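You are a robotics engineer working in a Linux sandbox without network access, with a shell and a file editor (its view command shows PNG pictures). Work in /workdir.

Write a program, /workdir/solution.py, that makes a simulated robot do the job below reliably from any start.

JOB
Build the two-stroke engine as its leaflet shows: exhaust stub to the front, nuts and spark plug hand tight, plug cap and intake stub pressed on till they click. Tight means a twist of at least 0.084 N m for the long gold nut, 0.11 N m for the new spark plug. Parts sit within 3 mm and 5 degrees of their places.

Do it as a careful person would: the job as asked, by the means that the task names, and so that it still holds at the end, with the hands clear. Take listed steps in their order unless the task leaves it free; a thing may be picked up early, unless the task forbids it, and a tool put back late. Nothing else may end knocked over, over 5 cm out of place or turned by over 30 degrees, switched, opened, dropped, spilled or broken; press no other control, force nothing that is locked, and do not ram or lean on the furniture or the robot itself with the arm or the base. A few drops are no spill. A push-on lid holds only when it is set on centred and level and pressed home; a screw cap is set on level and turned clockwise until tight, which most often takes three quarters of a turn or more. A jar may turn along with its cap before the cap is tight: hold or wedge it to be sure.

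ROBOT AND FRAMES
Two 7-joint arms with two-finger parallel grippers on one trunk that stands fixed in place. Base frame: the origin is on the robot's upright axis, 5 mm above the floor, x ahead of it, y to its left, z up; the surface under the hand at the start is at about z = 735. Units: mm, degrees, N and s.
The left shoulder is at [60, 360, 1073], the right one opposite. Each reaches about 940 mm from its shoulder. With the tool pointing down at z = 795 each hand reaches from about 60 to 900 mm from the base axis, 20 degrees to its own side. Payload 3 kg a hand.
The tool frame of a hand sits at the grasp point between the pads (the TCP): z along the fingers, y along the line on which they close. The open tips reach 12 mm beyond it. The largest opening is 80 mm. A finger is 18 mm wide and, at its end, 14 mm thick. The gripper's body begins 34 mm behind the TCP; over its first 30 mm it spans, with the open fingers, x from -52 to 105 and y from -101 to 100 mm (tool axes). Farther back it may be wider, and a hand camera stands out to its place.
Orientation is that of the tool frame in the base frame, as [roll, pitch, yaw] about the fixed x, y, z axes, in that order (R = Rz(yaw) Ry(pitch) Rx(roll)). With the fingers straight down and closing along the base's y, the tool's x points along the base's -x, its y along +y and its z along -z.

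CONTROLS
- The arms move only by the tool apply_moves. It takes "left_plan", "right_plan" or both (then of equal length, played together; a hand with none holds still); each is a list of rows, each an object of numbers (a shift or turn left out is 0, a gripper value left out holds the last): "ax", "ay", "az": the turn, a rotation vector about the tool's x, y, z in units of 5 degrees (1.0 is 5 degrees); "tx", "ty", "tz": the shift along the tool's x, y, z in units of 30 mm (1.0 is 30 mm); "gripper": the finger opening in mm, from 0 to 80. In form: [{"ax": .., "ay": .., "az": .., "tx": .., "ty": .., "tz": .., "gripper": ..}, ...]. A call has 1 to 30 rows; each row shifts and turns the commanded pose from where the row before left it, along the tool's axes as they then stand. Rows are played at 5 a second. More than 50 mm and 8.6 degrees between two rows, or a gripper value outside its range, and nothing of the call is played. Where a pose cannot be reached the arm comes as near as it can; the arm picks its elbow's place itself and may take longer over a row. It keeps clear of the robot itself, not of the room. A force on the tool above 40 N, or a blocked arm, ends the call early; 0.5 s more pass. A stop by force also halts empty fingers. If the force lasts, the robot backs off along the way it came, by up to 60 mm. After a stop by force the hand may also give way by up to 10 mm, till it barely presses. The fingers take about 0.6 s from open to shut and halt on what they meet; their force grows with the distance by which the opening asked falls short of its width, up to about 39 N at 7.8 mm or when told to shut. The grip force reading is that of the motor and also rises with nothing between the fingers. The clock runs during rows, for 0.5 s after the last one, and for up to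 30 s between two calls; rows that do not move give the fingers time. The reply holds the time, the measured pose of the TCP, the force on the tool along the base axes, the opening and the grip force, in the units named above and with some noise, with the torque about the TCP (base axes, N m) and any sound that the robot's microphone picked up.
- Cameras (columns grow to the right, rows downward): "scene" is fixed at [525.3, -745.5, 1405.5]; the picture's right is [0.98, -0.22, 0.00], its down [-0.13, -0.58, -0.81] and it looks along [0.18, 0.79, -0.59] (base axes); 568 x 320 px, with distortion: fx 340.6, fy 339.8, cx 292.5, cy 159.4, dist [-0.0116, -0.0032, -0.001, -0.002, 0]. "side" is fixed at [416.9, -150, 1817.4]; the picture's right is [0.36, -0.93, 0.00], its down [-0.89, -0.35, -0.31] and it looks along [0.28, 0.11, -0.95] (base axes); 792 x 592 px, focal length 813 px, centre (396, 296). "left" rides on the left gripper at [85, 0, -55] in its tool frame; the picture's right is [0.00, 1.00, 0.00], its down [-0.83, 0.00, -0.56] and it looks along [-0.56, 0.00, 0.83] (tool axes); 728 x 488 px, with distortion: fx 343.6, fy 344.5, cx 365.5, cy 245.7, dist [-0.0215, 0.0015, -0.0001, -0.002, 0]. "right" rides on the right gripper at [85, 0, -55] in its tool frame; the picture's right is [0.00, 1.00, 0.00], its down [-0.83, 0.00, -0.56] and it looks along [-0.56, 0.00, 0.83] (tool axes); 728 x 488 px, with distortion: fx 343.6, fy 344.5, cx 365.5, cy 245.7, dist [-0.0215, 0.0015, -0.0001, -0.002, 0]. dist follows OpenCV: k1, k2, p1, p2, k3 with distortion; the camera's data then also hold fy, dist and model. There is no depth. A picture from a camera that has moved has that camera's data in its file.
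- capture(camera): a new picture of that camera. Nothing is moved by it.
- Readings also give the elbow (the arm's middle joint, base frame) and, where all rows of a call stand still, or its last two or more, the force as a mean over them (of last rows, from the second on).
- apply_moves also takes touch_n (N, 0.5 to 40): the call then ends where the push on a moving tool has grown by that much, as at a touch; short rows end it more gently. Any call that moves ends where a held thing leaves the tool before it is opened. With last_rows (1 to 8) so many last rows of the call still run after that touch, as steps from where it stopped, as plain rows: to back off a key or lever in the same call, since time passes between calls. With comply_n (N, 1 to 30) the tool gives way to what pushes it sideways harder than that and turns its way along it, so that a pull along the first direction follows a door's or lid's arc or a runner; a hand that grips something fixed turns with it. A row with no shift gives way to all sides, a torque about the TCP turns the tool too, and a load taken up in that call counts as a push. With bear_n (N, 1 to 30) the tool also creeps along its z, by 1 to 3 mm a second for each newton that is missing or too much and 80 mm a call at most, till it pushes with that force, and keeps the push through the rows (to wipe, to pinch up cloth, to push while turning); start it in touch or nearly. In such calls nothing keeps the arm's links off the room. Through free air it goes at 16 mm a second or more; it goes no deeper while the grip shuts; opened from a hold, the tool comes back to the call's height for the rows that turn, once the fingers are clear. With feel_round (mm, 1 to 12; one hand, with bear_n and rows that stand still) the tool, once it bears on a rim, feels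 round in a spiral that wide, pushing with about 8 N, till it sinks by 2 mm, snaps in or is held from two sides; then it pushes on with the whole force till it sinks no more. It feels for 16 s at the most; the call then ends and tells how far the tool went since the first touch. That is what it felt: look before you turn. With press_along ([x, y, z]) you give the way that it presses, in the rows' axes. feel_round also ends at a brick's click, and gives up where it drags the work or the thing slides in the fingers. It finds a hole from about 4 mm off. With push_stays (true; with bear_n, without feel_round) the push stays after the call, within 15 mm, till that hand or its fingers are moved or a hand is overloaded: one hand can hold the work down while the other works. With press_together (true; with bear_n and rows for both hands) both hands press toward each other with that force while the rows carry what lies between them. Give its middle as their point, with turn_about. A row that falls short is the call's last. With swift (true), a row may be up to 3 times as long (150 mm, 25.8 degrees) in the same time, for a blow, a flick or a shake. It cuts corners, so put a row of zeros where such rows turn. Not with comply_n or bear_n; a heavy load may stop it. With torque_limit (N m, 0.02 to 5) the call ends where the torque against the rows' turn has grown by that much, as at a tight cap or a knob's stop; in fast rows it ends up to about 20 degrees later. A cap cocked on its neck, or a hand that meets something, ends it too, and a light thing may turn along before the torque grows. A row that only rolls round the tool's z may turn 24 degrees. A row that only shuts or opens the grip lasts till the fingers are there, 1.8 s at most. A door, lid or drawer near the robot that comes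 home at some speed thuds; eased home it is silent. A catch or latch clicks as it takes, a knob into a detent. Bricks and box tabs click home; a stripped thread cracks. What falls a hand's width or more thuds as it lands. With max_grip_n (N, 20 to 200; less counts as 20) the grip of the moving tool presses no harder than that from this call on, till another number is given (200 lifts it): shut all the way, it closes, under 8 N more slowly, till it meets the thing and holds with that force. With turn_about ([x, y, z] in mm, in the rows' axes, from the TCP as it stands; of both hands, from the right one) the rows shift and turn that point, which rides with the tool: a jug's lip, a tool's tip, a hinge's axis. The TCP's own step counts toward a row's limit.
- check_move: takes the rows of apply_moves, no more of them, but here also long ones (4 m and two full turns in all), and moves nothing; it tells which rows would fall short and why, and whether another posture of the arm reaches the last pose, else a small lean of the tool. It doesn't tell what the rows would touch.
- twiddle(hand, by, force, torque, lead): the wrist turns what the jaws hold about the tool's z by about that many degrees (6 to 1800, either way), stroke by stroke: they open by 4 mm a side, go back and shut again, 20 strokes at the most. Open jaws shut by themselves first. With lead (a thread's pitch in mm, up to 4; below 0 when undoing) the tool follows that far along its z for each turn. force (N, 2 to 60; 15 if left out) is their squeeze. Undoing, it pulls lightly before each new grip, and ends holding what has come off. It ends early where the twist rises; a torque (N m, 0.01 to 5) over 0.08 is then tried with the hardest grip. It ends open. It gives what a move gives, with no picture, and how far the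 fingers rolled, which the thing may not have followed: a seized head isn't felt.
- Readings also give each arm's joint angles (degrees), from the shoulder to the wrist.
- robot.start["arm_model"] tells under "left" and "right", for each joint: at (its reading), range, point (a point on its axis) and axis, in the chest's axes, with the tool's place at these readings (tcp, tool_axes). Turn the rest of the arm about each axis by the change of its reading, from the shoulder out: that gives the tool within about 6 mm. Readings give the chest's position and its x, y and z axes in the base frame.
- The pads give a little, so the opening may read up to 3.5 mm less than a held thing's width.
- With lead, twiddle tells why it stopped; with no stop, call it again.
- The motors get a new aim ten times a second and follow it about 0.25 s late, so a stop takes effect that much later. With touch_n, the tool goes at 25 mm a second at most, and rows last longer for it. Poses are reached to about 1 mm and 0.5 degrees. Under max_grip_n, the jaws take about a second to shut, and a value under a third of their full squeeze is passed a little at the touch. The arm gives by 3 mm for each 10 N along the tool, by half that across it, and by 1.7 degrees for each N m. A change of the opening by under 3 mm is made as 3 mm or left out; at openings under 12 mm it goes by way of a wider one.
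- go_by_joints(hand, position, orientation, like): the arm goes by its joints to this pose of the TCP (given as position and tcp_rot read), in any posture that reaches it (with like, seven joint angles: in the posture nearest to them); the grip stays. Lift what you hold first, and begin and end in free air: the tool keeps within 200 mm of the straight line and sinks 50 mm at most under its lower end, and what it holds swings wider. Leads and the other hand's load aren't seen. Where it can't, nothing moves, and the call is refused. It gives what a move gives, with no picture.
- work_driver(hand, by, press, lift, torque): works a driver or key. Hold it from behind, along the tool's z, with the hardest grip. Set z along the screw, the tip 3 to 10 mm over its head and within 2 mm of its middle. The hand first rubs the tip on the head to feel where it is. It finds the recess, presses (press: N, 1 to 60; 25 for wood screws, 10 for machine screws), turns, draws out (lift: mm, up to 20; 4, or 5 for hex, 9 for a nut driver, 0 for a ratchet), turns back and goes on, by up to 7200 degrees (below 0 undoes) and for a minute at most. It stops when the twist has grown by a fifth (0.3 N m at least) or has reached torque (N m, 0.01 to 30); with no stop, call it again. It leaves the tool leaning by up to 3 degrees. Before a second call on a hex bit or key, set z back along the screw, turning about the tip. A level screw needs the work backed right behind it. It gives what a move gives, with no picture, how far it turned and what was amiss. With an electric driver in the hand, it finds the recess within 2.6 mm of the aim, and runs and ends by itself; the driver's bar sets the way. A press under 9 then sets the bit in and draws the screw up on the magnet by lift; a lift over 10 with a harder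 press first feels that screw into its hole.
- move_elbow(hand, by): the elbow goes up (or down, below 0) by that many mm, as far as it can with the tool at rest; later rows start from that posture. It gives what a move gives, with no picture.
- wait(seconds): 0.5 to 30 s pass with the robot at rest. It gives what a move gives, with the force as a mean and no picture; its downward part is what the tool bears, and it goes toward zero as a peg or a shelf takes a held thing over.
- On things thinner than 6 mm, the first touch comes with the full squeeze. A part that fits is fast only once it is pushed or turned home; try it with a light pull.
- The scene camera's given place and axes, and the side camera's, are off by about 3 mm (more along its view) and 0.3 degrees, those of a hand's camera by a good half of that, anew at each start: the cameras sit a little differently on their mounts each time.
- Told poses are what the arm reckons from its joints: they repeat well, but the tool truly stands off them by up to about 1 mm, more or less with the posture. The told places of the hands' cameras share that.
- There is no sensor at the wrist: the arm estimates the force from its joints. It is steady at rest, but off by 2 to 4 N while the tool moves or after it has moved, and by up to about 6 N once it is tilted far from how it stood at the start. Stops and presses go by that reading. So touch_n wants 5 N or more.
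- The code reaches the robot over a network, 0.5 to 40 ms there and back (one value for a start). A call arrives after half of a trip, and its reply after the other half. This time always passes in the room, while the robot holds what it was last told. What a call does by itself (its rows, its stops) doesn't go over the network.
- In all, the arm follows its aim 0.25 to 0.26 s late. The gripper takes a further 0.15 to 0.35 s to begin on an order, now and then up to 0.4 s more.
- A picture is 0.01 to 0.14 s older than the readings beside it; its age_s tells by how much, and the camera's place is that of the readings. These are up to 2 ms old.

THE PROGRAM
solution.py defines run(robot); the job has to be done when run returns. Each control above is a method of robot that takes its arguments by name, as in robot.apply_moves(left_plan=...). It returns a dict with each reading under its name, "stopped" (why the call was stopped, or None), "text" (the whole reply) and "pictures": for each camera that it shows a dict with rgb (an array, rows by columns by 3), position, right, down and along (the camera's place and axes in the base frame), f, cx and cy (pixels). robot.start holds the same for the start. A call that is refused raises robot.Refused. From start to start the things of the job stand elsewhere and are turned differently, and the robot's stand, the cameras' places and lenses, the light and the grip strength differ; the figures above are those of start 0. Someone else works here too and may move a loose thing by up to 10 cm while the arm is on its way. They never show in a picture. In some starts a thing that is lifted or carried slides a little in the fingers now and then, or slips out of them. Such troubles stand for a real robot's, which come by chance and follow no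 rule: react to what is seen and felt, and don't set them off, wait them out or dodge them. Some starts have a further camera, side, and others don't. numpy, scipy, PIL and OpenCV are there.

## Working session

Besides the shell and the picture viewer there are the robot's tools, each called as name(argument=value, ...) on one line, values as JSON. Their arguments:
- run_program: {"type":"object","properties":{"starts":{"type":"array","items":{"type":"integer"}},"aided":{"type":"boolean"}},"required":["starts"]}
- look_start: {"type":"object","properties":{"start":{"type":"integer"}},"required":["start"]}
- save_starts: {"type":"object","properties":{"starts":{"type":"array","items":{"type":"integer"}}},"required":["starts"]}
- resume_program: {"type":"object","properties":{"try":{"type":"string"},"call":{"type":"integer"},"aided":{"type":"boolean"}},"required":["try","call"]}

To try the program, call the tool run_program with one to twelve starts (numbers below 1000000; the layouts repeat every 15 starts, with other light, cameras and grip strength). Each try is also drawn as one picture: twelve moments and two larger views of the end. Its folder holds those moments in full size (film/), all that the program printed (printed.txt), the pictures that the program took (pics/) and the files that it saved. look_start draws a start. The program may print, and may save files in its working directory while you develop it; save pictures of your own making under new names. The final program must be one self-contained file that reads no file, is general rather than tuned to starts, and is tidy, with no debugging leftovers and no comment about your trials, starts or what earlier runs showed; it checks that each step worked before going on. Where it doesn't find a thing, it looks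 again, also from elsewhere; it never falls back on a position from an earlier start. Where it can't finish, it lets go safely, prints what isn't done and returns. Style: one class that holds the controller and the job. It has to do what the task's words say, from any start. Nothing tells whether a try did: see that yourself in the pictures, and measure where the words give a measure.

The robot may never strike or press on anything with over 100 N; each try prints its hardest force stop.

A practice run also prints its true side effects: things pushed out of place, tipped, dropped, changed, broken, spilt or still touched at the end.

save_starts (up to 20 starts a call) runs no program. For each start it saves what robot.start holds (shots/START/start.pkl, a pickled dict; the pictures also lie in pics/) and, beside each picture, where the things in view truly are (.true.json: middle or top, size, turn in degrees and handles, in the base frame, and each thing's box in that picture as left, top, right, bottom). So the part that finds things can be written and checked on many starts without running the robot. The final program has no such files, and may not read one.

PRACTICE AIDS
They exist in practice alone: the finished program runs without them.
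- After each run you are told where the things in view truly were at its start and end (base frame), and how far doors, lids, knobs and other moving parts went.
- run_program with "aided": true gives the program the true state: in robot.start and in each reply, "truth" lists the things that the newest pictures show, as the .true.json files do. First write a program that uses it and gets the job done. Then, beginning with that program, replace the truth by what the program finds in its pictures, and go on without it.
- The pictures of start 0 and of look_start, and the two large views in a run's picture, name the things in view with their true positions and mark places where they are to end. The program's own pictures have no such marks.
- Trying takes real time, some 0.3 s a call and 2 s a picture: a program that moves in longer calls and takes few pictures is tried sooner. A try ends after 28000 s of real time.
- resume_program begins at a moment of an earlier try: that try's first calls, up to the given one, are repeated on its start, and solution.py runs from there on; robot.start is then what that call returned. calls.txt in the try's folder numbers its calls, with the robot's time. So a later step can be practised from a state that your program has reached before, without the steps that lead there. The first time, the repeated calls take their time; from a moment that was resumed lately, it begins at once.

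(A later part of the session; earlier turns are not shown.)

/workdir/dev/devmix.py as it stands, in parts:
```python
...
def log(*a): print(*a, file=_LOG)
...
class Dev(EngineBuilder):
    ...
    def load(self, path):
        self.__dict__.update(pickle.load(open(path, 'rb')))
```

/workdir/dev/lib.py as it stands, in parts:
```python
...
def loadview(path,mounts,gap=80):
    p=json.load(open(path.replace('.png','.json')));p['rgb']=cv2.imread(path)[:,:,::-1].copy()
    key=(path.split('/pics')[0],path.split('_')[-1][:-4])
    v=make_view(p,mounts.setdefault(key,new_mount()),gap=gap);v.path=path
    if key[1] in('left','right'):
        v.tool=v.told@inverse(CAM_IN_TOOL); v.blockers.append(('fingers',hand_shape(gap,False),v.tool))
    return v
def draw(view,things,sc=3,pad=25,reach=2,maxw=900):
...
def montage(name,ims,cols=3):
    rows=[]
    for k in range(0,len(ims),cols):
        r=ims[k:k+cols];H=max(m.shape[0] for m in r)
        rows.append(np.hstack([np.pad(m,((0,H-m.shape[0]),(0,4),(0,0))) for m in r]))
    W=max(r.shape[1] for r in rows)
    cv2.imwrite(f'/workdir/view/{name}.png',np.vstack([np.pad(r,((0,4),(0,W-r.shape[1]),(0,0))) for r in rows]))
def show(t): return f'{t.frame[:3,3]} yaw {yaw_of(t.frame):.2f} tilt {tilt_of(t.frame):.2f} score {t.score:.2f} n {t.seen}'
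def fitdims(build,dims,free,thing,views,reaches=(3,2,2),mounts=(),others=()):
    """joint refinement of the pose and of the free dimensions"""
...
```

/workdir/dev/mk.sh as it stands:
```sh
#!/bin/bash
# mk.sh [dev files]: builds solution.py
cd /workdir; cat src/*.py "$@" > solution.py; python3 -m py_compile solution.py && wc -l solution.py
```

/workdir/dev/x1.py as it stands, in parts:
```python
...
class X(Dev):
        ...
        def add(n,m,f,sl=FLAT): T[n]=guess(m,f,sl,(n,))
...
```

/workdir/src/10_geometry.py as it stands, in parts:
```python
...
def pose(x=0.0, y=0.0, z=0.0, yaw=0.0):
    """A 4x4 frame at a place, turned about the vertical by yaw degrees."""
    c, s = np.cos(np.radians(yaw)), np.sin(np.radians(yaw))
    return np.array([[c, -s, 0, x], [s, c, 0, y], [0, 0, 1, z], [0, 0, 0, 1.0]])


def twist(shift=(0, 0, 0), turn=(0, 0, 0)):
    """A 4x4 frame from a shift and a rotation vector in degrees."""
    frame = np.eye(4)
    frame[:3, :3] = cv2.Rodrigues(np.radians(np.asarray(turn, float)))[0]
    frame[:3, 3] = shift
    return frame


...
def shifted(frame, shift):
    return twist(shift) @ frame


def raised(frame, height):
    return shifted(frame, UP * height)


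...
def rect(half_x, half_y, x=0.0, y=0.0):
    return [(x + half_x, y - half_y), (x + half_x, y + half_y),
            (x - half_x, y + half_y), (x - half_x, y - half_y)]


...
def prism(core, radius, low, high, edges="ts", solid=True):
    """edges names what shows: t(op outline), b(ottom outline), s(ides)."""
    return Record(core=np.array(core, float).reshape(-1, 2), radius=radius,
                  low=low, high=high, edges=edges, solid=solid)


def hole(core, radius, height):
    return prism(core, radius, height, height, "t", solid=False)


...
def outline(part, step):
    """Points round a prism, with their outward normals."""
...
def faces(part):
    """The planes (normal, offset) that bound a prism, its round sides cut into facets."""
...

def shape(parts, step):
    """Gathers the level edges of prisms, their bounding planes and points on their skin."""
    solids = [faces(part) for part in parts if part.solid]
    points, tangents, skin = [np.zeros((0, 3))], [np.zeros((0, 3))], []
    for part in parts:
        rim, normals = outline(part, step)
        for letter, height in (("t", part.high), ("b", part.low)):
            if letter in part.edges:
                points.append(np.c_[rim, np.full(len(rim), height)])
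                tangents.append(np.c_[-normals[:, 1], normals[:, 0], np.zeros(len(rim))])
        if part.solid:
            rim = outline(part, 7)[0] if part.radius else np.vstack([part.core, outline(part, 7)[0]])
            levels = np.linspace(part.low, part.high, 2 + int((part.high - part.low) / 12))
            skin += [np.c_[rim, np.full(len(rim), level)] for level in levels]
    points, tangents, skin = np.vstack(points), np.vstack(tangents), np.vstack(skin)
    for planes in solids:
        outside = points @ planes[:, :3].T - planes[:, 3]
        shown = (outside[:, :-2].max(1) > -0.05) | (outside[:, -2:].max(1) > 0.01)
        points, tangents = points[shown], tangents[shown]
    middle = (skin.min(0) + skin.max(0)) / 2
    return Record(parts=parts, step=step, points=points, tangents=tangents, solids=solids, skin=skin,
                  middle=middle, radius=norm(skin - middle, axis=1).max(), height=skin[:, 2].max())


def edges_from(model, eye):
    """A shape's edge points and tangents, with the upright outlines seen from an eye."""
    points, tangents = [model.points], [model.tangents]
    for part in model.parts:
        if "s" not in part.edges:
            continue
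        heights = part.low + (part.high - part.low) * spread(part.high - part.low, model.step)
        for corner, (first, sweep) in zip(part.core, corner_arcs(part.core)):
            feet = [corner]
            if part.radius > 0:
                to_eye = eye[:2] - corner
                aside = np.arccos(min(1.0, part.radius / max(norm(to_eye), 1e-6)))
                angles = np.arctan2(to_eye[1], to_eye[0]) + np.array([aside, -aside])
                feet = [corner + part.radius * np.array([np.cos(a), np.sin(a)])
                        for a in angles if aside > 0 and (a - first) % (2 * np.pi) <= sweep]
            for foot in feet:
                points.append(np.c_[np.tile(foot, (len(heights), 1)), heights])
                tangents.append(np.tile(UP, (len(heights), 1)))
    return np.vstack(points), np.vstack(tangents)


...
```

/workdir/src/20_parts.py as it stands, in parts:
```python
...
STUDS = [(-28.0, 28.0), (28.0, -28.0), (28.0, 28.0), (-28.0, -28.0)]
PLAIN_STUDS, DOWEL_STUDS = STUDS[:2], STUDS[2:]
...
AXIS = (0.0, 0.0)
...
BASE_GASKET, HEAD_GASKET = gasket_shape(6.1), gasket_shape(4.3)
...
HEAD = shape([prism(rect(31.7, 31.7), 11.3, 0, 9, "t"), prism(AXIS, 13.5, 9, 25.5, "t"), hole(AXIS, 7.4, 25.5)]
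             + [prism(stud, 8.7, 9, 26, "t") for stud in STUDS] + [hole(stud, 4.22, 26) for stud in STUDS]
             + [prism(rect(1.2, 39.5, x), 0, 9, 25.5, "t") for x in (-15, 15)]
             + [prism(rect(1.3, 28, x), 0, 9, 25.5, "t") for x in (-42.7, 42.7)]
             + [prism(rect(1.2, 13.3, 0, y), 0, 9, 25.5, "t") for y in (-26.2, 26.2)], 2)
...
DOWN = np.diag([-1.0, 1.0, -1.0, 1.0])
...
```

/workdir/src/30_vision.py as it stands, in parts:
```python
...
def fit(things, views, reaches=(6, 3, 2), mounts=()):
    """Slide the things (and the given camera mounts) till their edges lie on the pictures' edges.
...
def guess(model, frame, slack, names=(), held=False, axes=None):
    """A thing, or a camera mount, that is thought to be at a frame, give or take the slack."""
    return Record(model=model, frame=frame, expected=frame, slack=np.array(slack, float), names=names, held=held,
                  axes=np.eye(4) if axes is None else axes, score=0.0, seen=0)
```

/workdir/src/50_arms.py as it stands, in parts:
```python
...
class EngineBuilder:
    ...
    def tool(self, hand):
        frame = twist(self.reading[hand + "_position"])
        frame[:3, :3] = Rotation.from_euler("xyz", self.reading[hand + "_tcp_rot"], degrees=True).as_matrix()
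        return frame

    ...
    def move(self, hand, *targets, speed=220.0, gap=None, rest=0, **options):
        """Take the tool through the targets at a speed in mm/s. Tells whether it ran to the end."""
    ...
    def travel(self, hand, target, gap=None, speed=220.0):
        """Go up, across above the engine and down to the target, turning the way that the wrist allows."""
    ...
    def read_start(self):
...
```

View /workdir/view/g1.png

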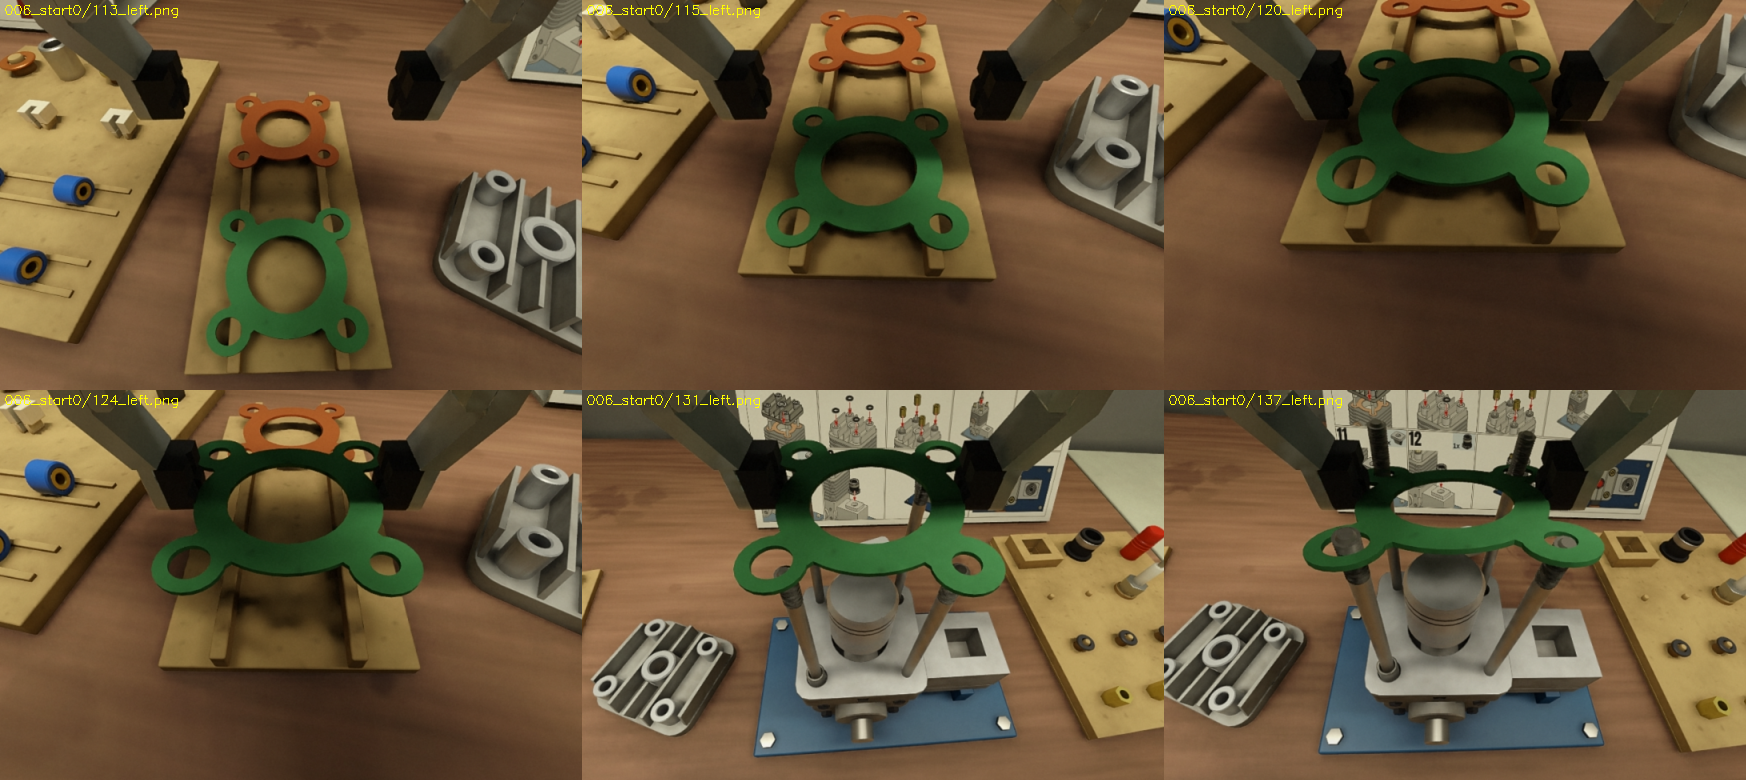

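```bash
cd /workdir && ls runs/006_start0/film; python3 - <<'E'
import pickle,numpy as np
s=pickle.load(open('shots/0/start.pkl','rb'))
print(s.keys())
for h in('left','right'):
    print(h)
    for k,v in s['arm_model'][h].items(): print(' ',k,v)
print({k:v for k,v in s['arm_model'].items() if k not in('left','right')})
E
```

```text
00_0s.png
01_20s.png
02_40s.png
03_57s.png
04_74s.png
05_93s.png
06_106s.png
07_128s.png
08_157s.png
09_188s.png
10_228s.png
11_257s.png
dict_keys(['stopped', 'text', 'clock', 'left_position', 'left_tcp_rot', 'left_force', 'left_moment', 'left_finger_gap', 'left_finger_force', 'left_joint angles', 'left_elbow', 'right_position', 'right_tcp_rot', 'right_force', 'right_moment', 'right_finger_gap', 'right_finger_force', 'right_joint angles', 'right_elbow', 'chest position', 'chest axes', 'pictures', 'arm_model'])
left
  at [21.7, -8.11, 5.23, 117.17, 0.74, 70.95, 26.68]
  range [[-164.0, 164.0], [-99.0, 99.0], [-164.0, 164.0], [6.0, 174.0], [-164.0, 164.0], [-33.0, 179.0], [-209.0, 119.0]]
  point [[60.0, 360.0, 0.0], [60.0, 360.0, 0.0], [18.6, 376.5, 312.8], [91.4, 339.4, 324.4], [439.4, 163.7, 276.8], [439.4, 163.7, 276.8], [518.0, 124.3, 169.8]]
  axis [[0.0, 0.0, -1.0], [0.3698, 0.9291, 0.0], [0.1311, -0.0522, -0.99], [0.4521, 0.8919, 0.0129], [-0.8448, 0.4235, 0.327], [0.4484, 0.8938, 0.0007], [0.0003, -0.0009, 1.0]]
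  slides [False, False, False, False, False, False, False]
  tcp [518.0, 124.4, 69.8]
  tool_axes [[-1.0, -0.0007, 0.0003], [-0.0007, 1.0, 0.0009], [-0.0003, 0.0009, -1.0]]
right
  at [8.71, -25.22, 5.72, 141.71, 2.96, 63.42, 12.69]
  range [[-164.0, 164.0], [-99.0, 99.0], [-164.0, 164.0], [6.0, 174.0], [-164.0, 164.0], [-33.0, 179.0], [-209.0, 119.0]]
  point [[60.0, -360.0, 0.0], [60.0, -360.0, 0.0], [-73.1, -380.4, 285.9], [-0.9, -361.0, 320.9], [369.3, -273.8, 222.8], [369.3, -273.8, 222.8], [455.1, -254.3, 115.8]]
  axis [[0.0, 0.0, 1.0], [-0.1513, 0.9885, 0.0], [-0.4212, -0.0645, 0.9047], [-0.2397, 0.9699, -0.0424], [0.8726, 0.1961, -0.4473], [-0.2174, 0.9761, 0.0037], [-0.0006, 0.0037, -1.0]]
  slides [False, False, False, False, False, False, False]
  tcp [455.0, -253.9, 15.8]
  tool_axes [[-1.0, 0.0023, 0.0006], [0.0023, 1.0, 0.0037], [-0.0006, 0.0037, -1.0]]
{}
```

```bash
cd /workdir && cat > /tmp/t1.py <<'E'
exec(open('/workdir/dev/lib.py').read())
M={}
P='/workdir/runs/006_start0/pics/'
V=[loadview(P+f'{n}_left.png',M,76) for n in (113,115,120)]
m=V[0].mount; m.frame=twist((-0.05,1.27,.77),(.02,-.09,-.13))
g=guess(BASE_GASKET,pose(594,343.5,751,-70.3),[3,3,1.5,.05,.05,3])
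ims=[draw(v,[g],2,maxw=560) for v in V]
fit([g],V,(8,4,2));print(show(g))
ims+=[draw(v,[g],2,maxw=560) for v in V]
montage('a',ims)
E
python3 /tmp/t1.py
```

```text
[593.91 342.99 750.36] yaw -70.42 tilt 0.04 score 0.88 n 549
```

View /workdir/view/a.png

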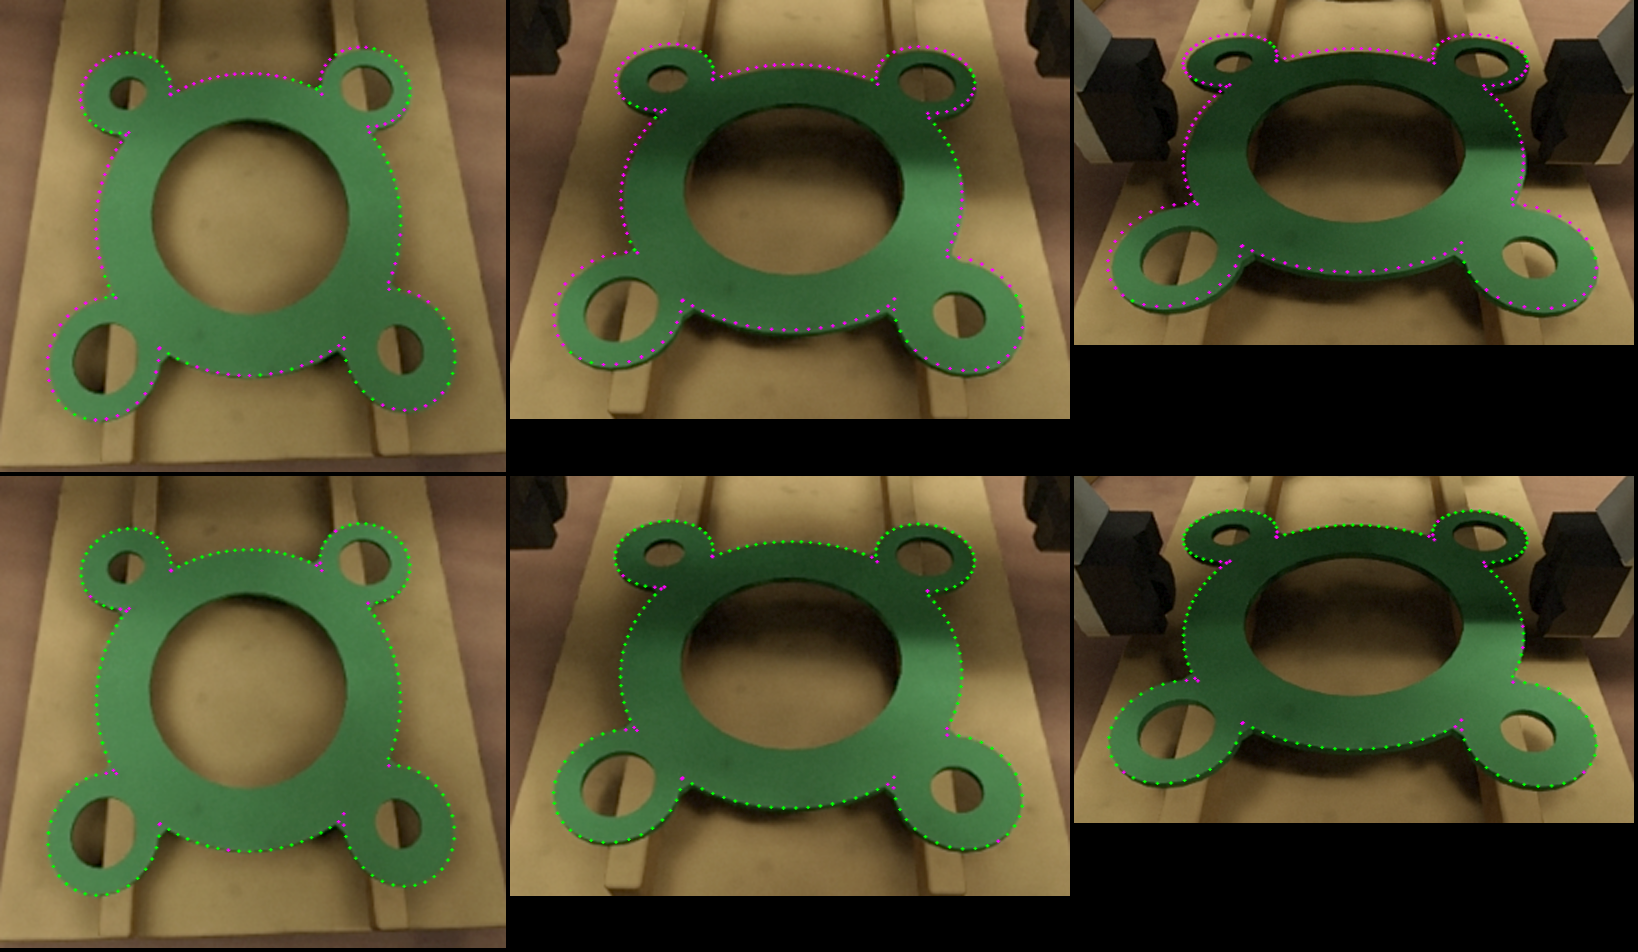

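View /workdir/runs/006_start0/film/03_57s.png

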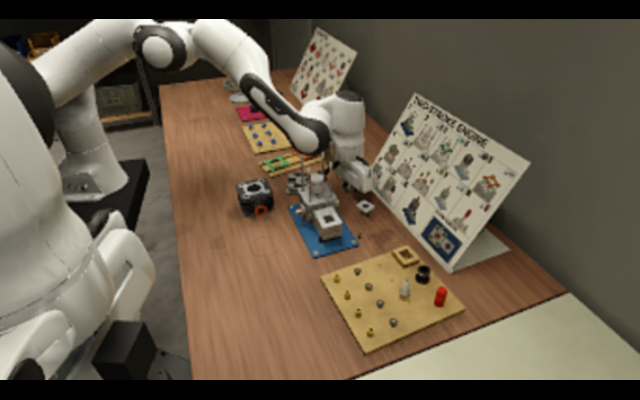

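```bash
cd /workdir && python3 - <<'E'
import re
p='src/10_geometry.py';s=open(p).read()
old=s[s.index('def shape(parts, step):'):s.index('def edges_from')]
new='''def shape(parts, step):
    """Gathers the level edges of prisms, their bounding planes and points on their skin."""
    solids = [faces(part) for part in parts if part.solid]
    points, tangents, skin = [np.zeros((0, 3))], [np.zeros((0, 3))], []
    for part in parts:
        rim, normals = outline(part, step)
        for height in [part.high] * ("t" in part.edges) + [part.low] * ("b" in part.edges):
            edge, shown = np.c_[rim, np.full(len(rim), height)], np.ones(len(rim), bool)
            for planes in solids * part.solid:
                outside = edge @ planes[:, :3].T - planes[:, 3]
                shown &= (outside[:, :-2].max(1) > -0.05) | (outside[:, -2:].max(1) > 0.01)
            points.append(edge[shown])
            tangents.append(np.c_[-normals[:, 1], normals[:, 0], np.zeros(len(rim))][shown])
        if part.solid:
            rim = outline(part, 7)[0] if part.radius else np.vstack([part.core, outline(part, 7)[0]])
            levels = np.linspace(part.low, part.high, 2 + int((part.high - part.low) / 12))
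            skin += [np.c_[rim, np.full(len(rim), level)] for level in levels]
    skin = np.vstack(skin)
    middle = (skin.min(0) + skin.max(0)) / 2
    return Record(parts=parts, step=step, points=np.vstack(points), tangents=np.vstack(tangents), solids=solids,
                  skin=skin, middle=middle, radius=norm(skin - middle, axis=1).max(), height=skin[:, 2].max())


'''
open(p,'w').write(s.replace(old,new))
E
cat > dev/r.py <<'E'
def run(robot):
    s=Dev(robot);s.read_start();s.bench=735.;s.verbose=False
    rng=np.random.default_rng(0)
    for h,f in (('left',pose(600,250,1000,10)@DOWN),('left',pose(780,300,1050,-20)@DOWN)):
        s.travel(h,raised(f,25))
        def err(t): return (s.tool(h)[:3,3]-t[:3,3])
        for trial in range(3):
            t=shifted(f,np.r_[rng.uniform(-3,3,2),0]);off=np.zeros(3);log('A')
            for i in range(4):
                s.move(h,shifted(t,off+[0,0,8]),speed=50)
                s.move(h,shifted(t,off),speed=15);e=err(t)
                s.move(h,shifted(t,off+[0,0,-3]),speed=10,touch_n=6);log(e,err(t)+[0,0,3]);off[:2]-=e[:2]
        for trial in range(3):
            t=shifted(f,np.r_[rng.uniform(-3,3,2),0]);off=np.zeros(3);L=[]
            s.move(h,raised(t,20),speed=50)
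            for z in (12,10,8,6,4,2,0,-2):
                s.move(h,shifted(t,off+[0,0,z]),speed=10);e=err(t);L.append(e[:2]);off[:2]-=0.6*e[:2]
            log('B',*L)
        for trial in range(3):
            t=shifted(f,np.r_[rng.uniform(-3,3,2),0]);off=np.zeros(3);L=[]
            s.move(h,raised(t,20),speed=50)
            for z in (12,10,8,6,4,2,0,-2):
                s.move(h,shifted(t,off+[0,0,z]),speed=10);e=err(t);L.append(e[:2])
            log('C',*L)
        log(s.reading[h+'_joint angles'],s.reading[h+'_elbow'])
E
dev/mk.sh dev/devmix.py dev/r.py
```

```text
655 solution.py
```

run_program(starts=[0], aided=true)

```text
start 0: the program ran to its end; ended at 172 s after 184 calls; force stops 0; side effects: none; picture: runs/007_start0/film.png
truly, at the start (base frame, mm): green base gasket middle [594.0, 343.0, 752.0], turned -70.0 degrees; copper head gasket middle [698.0, 380.0, 752.0], turned -70.0 degrees; finned cylinder barrel middle [515.0, 138.0, 766.0], turned 10.0 degrees; small finned head middle [654.0, 212.0, 748.0], turned -102.0 degrees; hollow dowel middle [782.0, 155.0, 743.0], turned 56.0 degrees; hollow dowel middle [763.0, -50.0, 743.0], turned 81.0 degrees; thick black washer middle [719.0, -180.0, 760.0], turned -78.0 degrees; thick black washer middle [730.0, -229.0, 760.0], turned -78.0 degrees; thick black washer middle [740.0, -278.0, 760.0], turned -78.0 degrees; thick black washer middle [751.0, -327.0, 760.0], turned -78.0 degrees; reed valve middle [804.0, 37.0, 752.0], turned -60.0 degrees; long gold nut middle [668.0, -191.0, 758.0], turned -78.0 degrees; long gold nut middle [679.0, -240.0, 758.0], turned -78.0 degrees; long gold nut middle [689.0, -289.0, 758.0], turned -78.0 degrees; long gold nut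 middle [700.0, -338.0, 758.0], turned -78.0 degrees; new spark plug middle [799.0, -265.0, 774.0], turned -78.0 degrees
truly, at the end (base frame, mm): green base gasket middle [594.0, 343.0, 752.0], turned -70.0 degrees; copper head gasket middle [698.0, 380.0, 752.0], turned -70.0 degrees; finned cylinder barrel middle [515.0, 138.0, 766.0], turned 10.0 degrees; small finned head middle [654.0, 212.0, 748.0], turned -102.0 degrees; hollow dowel middle [782.0, 155.0, 743.0], turned 56.0 degrees; hollow dowel middle [763.0, -50.0, 743.0], turned 81.0 degrees; thick black washer middle [719.0, -180.0, 760.0], turned -78.0 degrees; thick black washer middle [730.0, -229.0, 760.0], turned -78.0 degrees; thick black washer middle [740.0, -278.0, 760.0], turned -78.0 degrees; thick black washer middle [751.0, -327.0, 760.0], turned -78.0 degrees; reed valve middle [804.0, 37.0, 752.0], turned -60.0 degrees; long gold nut middle [668.0, -191.0, 758.0], turned -78.0 degrees; long gold nut middle [679.0, -240.0, 758.0], turned -78.0 degrees; long gold nut middle [689.0, -289.0, 758.0], turned -78.0 degrees; long gold nut middle [700.0, -338.0, 758.0], turned -78.0 degrees; new spark plug middle [799.0, -265.0, 774.0], turned -78.0 degrees
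```

```bash
cd /workdir && cat $(ls -d runs/* | tail -1)/log.txt | cut -c1-220
```

```text
A
[ 0.38 -0.22 -0.3 ] [ 0.28 -0.42 -0.9 ]
[ 0.28 -0.22 -0.3 ] [ 0.28 -0.52 -0.5 ]
[-0.22 -0.22 -1.1 ] [-0.22 -0.32 -0.7 ]
[ 0.08 -0.12 -1.1 ] [-0.32 -0.22 -0.7 ]
A
[ 0.25 -0.6  -1.1 ] [ 0.15 -0.6  -1.  ]
[ 0.15  0.2  -0.8 ] [-0.05  0.3  -1.1 ]
[-0.05 -0.4  -1.  ] [-0.05 -0.4  -1.  ]
[-0.05 -0.3  -1.8 ] [-0.05 -0.5  -1.1 ]
A
[ 0.82 -0.68 -1.6 ] [ 0.52 -0.78 -1.4 ]
[-0.08 -0.18 -1.6 ] [-0.18 -0.38 -1.1 ]
[-0.18 -0.08 -1.3 ] [-0.18 -0.28 -2.1 ]
[ 0.12  0.72 -1.4 ] [ 0.22  0.52 -2.2 ]
B [ 1.06 -0.68] [ 0.06 -0.28] [ 0.16 -0.58] [-0.24  0.82] [-0.34 -0.58] [-0.14  0.12] [-0.04  0.42] [-0.04  0.32]
B [ 0.44 -0.61] [0.64 0.39] [-0.06  0.19] [-0.36 -1.01] [0.04 0.79] [-0.06 -0.61] [-0.06  0.49] [0.04 0.69]
B [0.2  0.28] [ 0.   -0.52] [ 0.   -0.12] [ 0.1  -0.32] [0.3  0.68] [ 0.2  -0.12] [ 0.3  -0.22] [-0.5   0.08]
C [ 0.36 -0.6 ] [ 0.26 -0.6 ] [ 0.06 -0.8 ] [ 0.26 -0.5 ] [ 0.36 -0.6 ] [ 0.36 -0.6 ] [ 0.26 -0.6 ] [ 0.26 -0.8 ]
C [ 0.12 -0.15] [ 0.12 -0.35] [ 0.12 -0.35] [ 0.32 -0.15] [ 0.32 -0.35] [ 0.42 -0.35] [ 0.22 -0.15] [ 0.32 -0.25]
C [-0.08  0.05] [-0.18  0.05] [-0.08  0.25] [0.12 0.05] [ 0.22 -0.05] [0.22 0.05] [ 0.22 -0.05] [0.32 0.05]
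[12.7, 5.9, -1.3, 122.7, 0.4, 51.5, 21.0] [171.9, 337.0, 1379.1]
A
[-0.4  -0.64  0.9 ] [-0.2  -0.44  0.5 ]
[0.6  0.86 0.8 ] [0.2  0.86 1.2 ]
[-0.4  -0.24  0.6 ] [-0.2  -0.24  0.2 ]
[-0.4  -0.14  0.3 ] [-0.3  -0.14  0.7 ]
A
[ 0.13 -0.45  0.3 ] [ 0.13 -0.15  0.5 ]
[0.03 0.15 0.  ] [0.23 0.15 0.6 ]
[-0.07  0.25  0.3 ] [-0.17  0.35  0.4 ]
[-0.07  0.25  0.1 ] [-0.17  0.05  0.4 ]
A
[-0.22 -0.18 -0.3 ] [-0.02  0.02  0.3 ]
[-0.22  0.22 -0.2 ] [-0.02  0.22 -0.8 ]
[-0.02  0.12 -0.2 ] [ 0.28 -0.08 -0.6 ]
[-0.32 -0.08 -0.3 ] [-0.22 -0.18 -0.8 ]
B [-0.19 -0.9 ] [-0.09  0.3 ] [-0.19  0.5 ] [0.01 0.3 ] [-0.39 -0.2 ] [0.31 0.1 ] [ 0.41 -0.1 ] [ 0.31 -0.2 ]
B [-0.58 -0.19] [-0.38 -0.39] [ 0.12 -0.59] [0.82 0.41] [-0.08  0.01] [-0.08  0.51] [-0.18  0.11] [-0.18  0.21]
B [-0.61 -0.4 ] [-0.01 -0.3 ] [ 0.39 -0.3 ] [ 0.19 -0.1 ] [ 0.29 -0.2 ] [0.09 0.8 ] [-0.21 -0.3 ] [-0.31  0.1 ]
C [0.27 0.07] [0.27 0.17] [0.17 0.07] [0.37 0.17] [0.07 0.27] [-0.03  0.07] [0.07 0.27] [0.07 0.17]
C [-0.11 -0.03] [-0.11 -0.13] [-0.21 -0.03] [-0.21  0.07] [-0.01  0.07] [-0.01 -0.13] [-0.11  0.07] [-0.11 -0.13]
C [-0.15 -0.86] [-0.15 -0.56] [-0.35 -0.76] [-0.45 -0.76] [-0.55 -0.56] [-0.35 -0.66] [-0.45 -0.56] [-0.25 -0.66]
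[4.8, 33.5, 0.1, 74.1, -0.2, 72.3, -15.0] [301.9, 339.0, 1291.1]
```

```bash
cd /workdir
cat > /tmp/t2.py <<'E'
exec(open('/workdir/dev/lib.py').read())
M={}
P='/workdir/runs/006_start0/pics/'
V=[loadview(P+f'{n}_left.png',M,44) for n in (214,217,220)]
m=V[0].mount; m.frame=twist((-0.05,1.27,.77),(.02,-.09,-.13))
g=guess(HEAD,pose(653.6,212.2,734.6,-102.5),[3,3,1.5,.05,.05,3])
fit([g],V,(4,2));print(show(g))
ims=[draw(v,[g],2.2,maxw=800) for v in V[1:]]
ims+=[cv2.resize(v.rgb[60:400,160:570,::-1][::-1,::-1],None,fx=1.9,fy=1.9) for v in V[1:]]
montage('a',ims,2)
E
python3 /tmp/t2.py
```

```text
[653.64 212.16 734.79] yaw -102.58 tilt 0.08 score 0.60 n 1742
```

View /workdir/view/a.png

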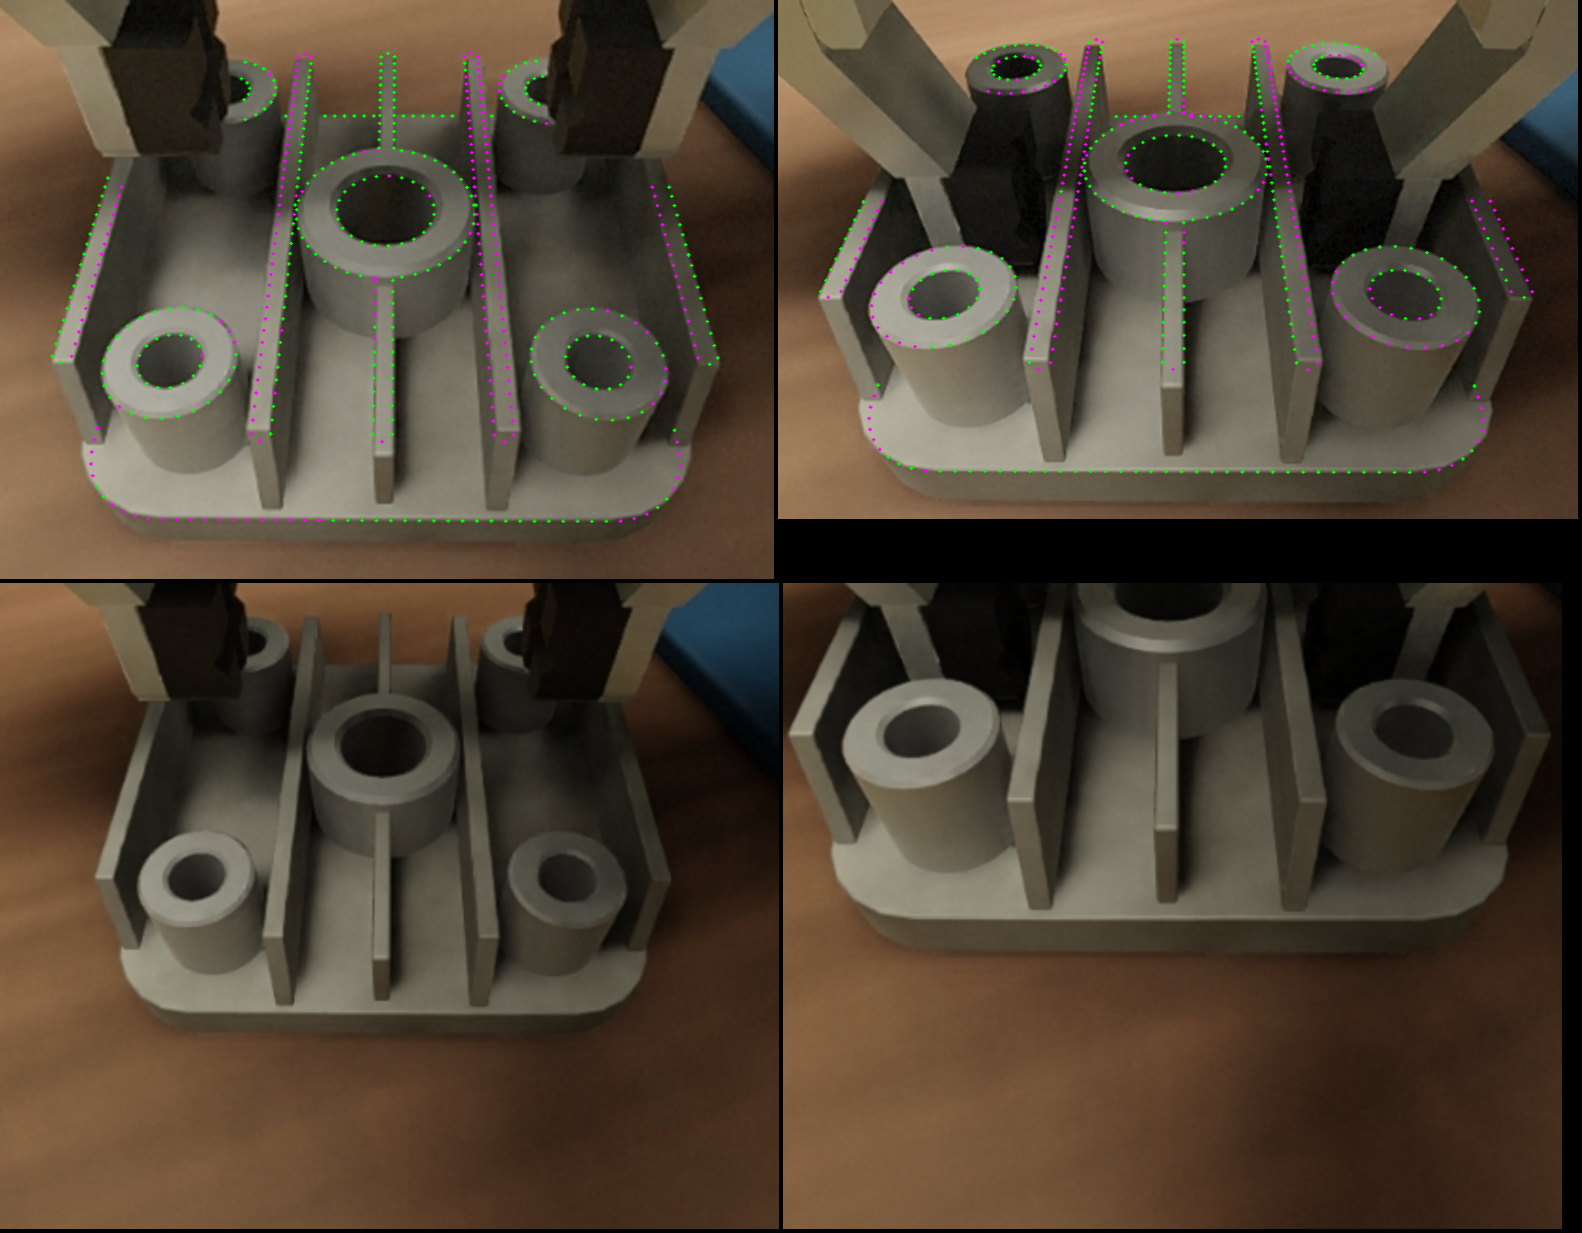

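```bash
cd /workdir && cat > /tmp/t2.py <<'E'
exec(open('/workdir/dev/lib.py').read())
M={}
P='/workdir/runs/006_start0/pics/'
V=[loadview(P+f'{n}_left.png',M,44) for n in (214,217,220)]+[loadview(P+f'{n}_left.png',M,76) for n in (113,115)]+[loadview(P+f'0{n}_left.png',M,80) for n in (27,36)]
m=V[0].mount; m.frame=twist((-0.05,1.27,.77),(.02,-.09,-.13))
g=guess(HEAD,pose(653.6,212.2,734.6,-102.5),[3,3,.01,.05,.05,3])
def build(d): return shape([prism(rect(d.px-d.pr, d.py-d.pr), d.pr, 0, d.ph, "t"), prism(AXIS, d.cr, 9, d.ch, "t"), hole(AXIS, d.hr, d.hh)]
             + [prism(stud, d.br, 9, d.bh, "t") for stud in STUDS] + [hole(stud, d.sr, d.bh) for stud in STUDS]
             + [prism(rect(d.t1, d.l1, x), 0, 9, d.fh, "t") for x in (-d.x1, d.x1)]
             + [prism(rect(d.t2, d.l2, x), 0, 9, d.fh, "t") for x in (-d.x2, d.x2)]
             + [prism(rect(d.t0, (d.l0-13)/2, 0, y*(d.l0+13)/2), 0, 9, d.f0, "t") for y in (-1, 1)], 2)
D=dict(px=44,py=43,pr=12.3,ph=9,cr=13.5,ch=25.5,hr=7.4,hh=25.5,br=8.7,bh=26,sr=4.22,t1=1.2,l1=38,x1=15.5,t2=1.3,l2=28,x2=42.6,fh=25.5,t0=1.1,l0=40.5,f0=25.5)
fitdims(build,D,[k for k in D if k!='hh'],g,V)
ims=[draw(v,[g],2.2,maxw=800) for v in V[1:3]]
montage('a',ims,2)
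V=[loadview(P+f'{n}_left.png',M,76) for n in (113,115,120,184,186)]
g=guess(BASE_GASKET,pose(594,343,750.4,-70.3),[3,3,1.5,.05,.05,3])
def build(d): return shape([prism(AXIS, d.R, 0, 2, "t"), hole(AXIS, d.r, 2)]
                 + [prism(stud, d.e, 0, 2, "t") for stud in STUDS]
                 + [hole(stud, d.h, 2) for stud in PLAIN_STUDS]
                 + [hole(stud, d.H, 2) for stud in DOWEL_STUDS], 2)
D=dict(R=32,r=20.85,e=10.5,h=4.3,H=6.1);fitdims(build,D,list(D),g,V[:3])
import collections
S=collections.defaultdict(set)
for f in glob.glob('shots/*/pics/*.true.json'):
    for t in json.load(open(f))['things']: S[t['name']].add(tuple(t['size']))
for k in S: print(k,S[k])
E
python3 /tmp/t2.py
```

```text
{'px': 43.78, 'py': 42.87, 'pr': 12.47, 'ph': 9.53, 'cr': 13.47, 'ch': 25.73, 'hr': 7.45, 'br': 8.79, 'bh': 26.21, 'sr': 4.27, 't1': 1.46, 'l1': 37.93, 'x1': 15.49, 't2': 1.45, 'l2': 27.95, 'x2': 42.44, 'fh': 25.6, 't0': 1.19, 'l0': 40.86, 'f0': 24.56}
[653.45 212.26 734.6 ] yaw -102.54 tilt 0.01 score 0.79 n 3246
{'R': 32.01, 'r': 20.89, 'e': 10.45, 'h': 4.33, 'H': 6.14}
[593.88 342.99 750.39] yaw -70.44 tilt 0.03 score 0.91 n 957
green base gasket {(78.0, 78.0, 2.0)}
copper head gasket {(78.0, 78.0, 2.0)}
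finned cylinder barrel {(90.0, 105.0, 62.0)}
small finned head {(90.0, 86.0, 26.0)}
hollow dowel {(11.0, 11.0, 15.0)}
thick black washer {(17.0, 17.0, 3.0)}
reed valve {(42.0, 36.0, 33.0)}
long gold nut {(13.0, 15.0, 18.0)}
new spark plug {(21.0, 24.0, 66.0)}
```

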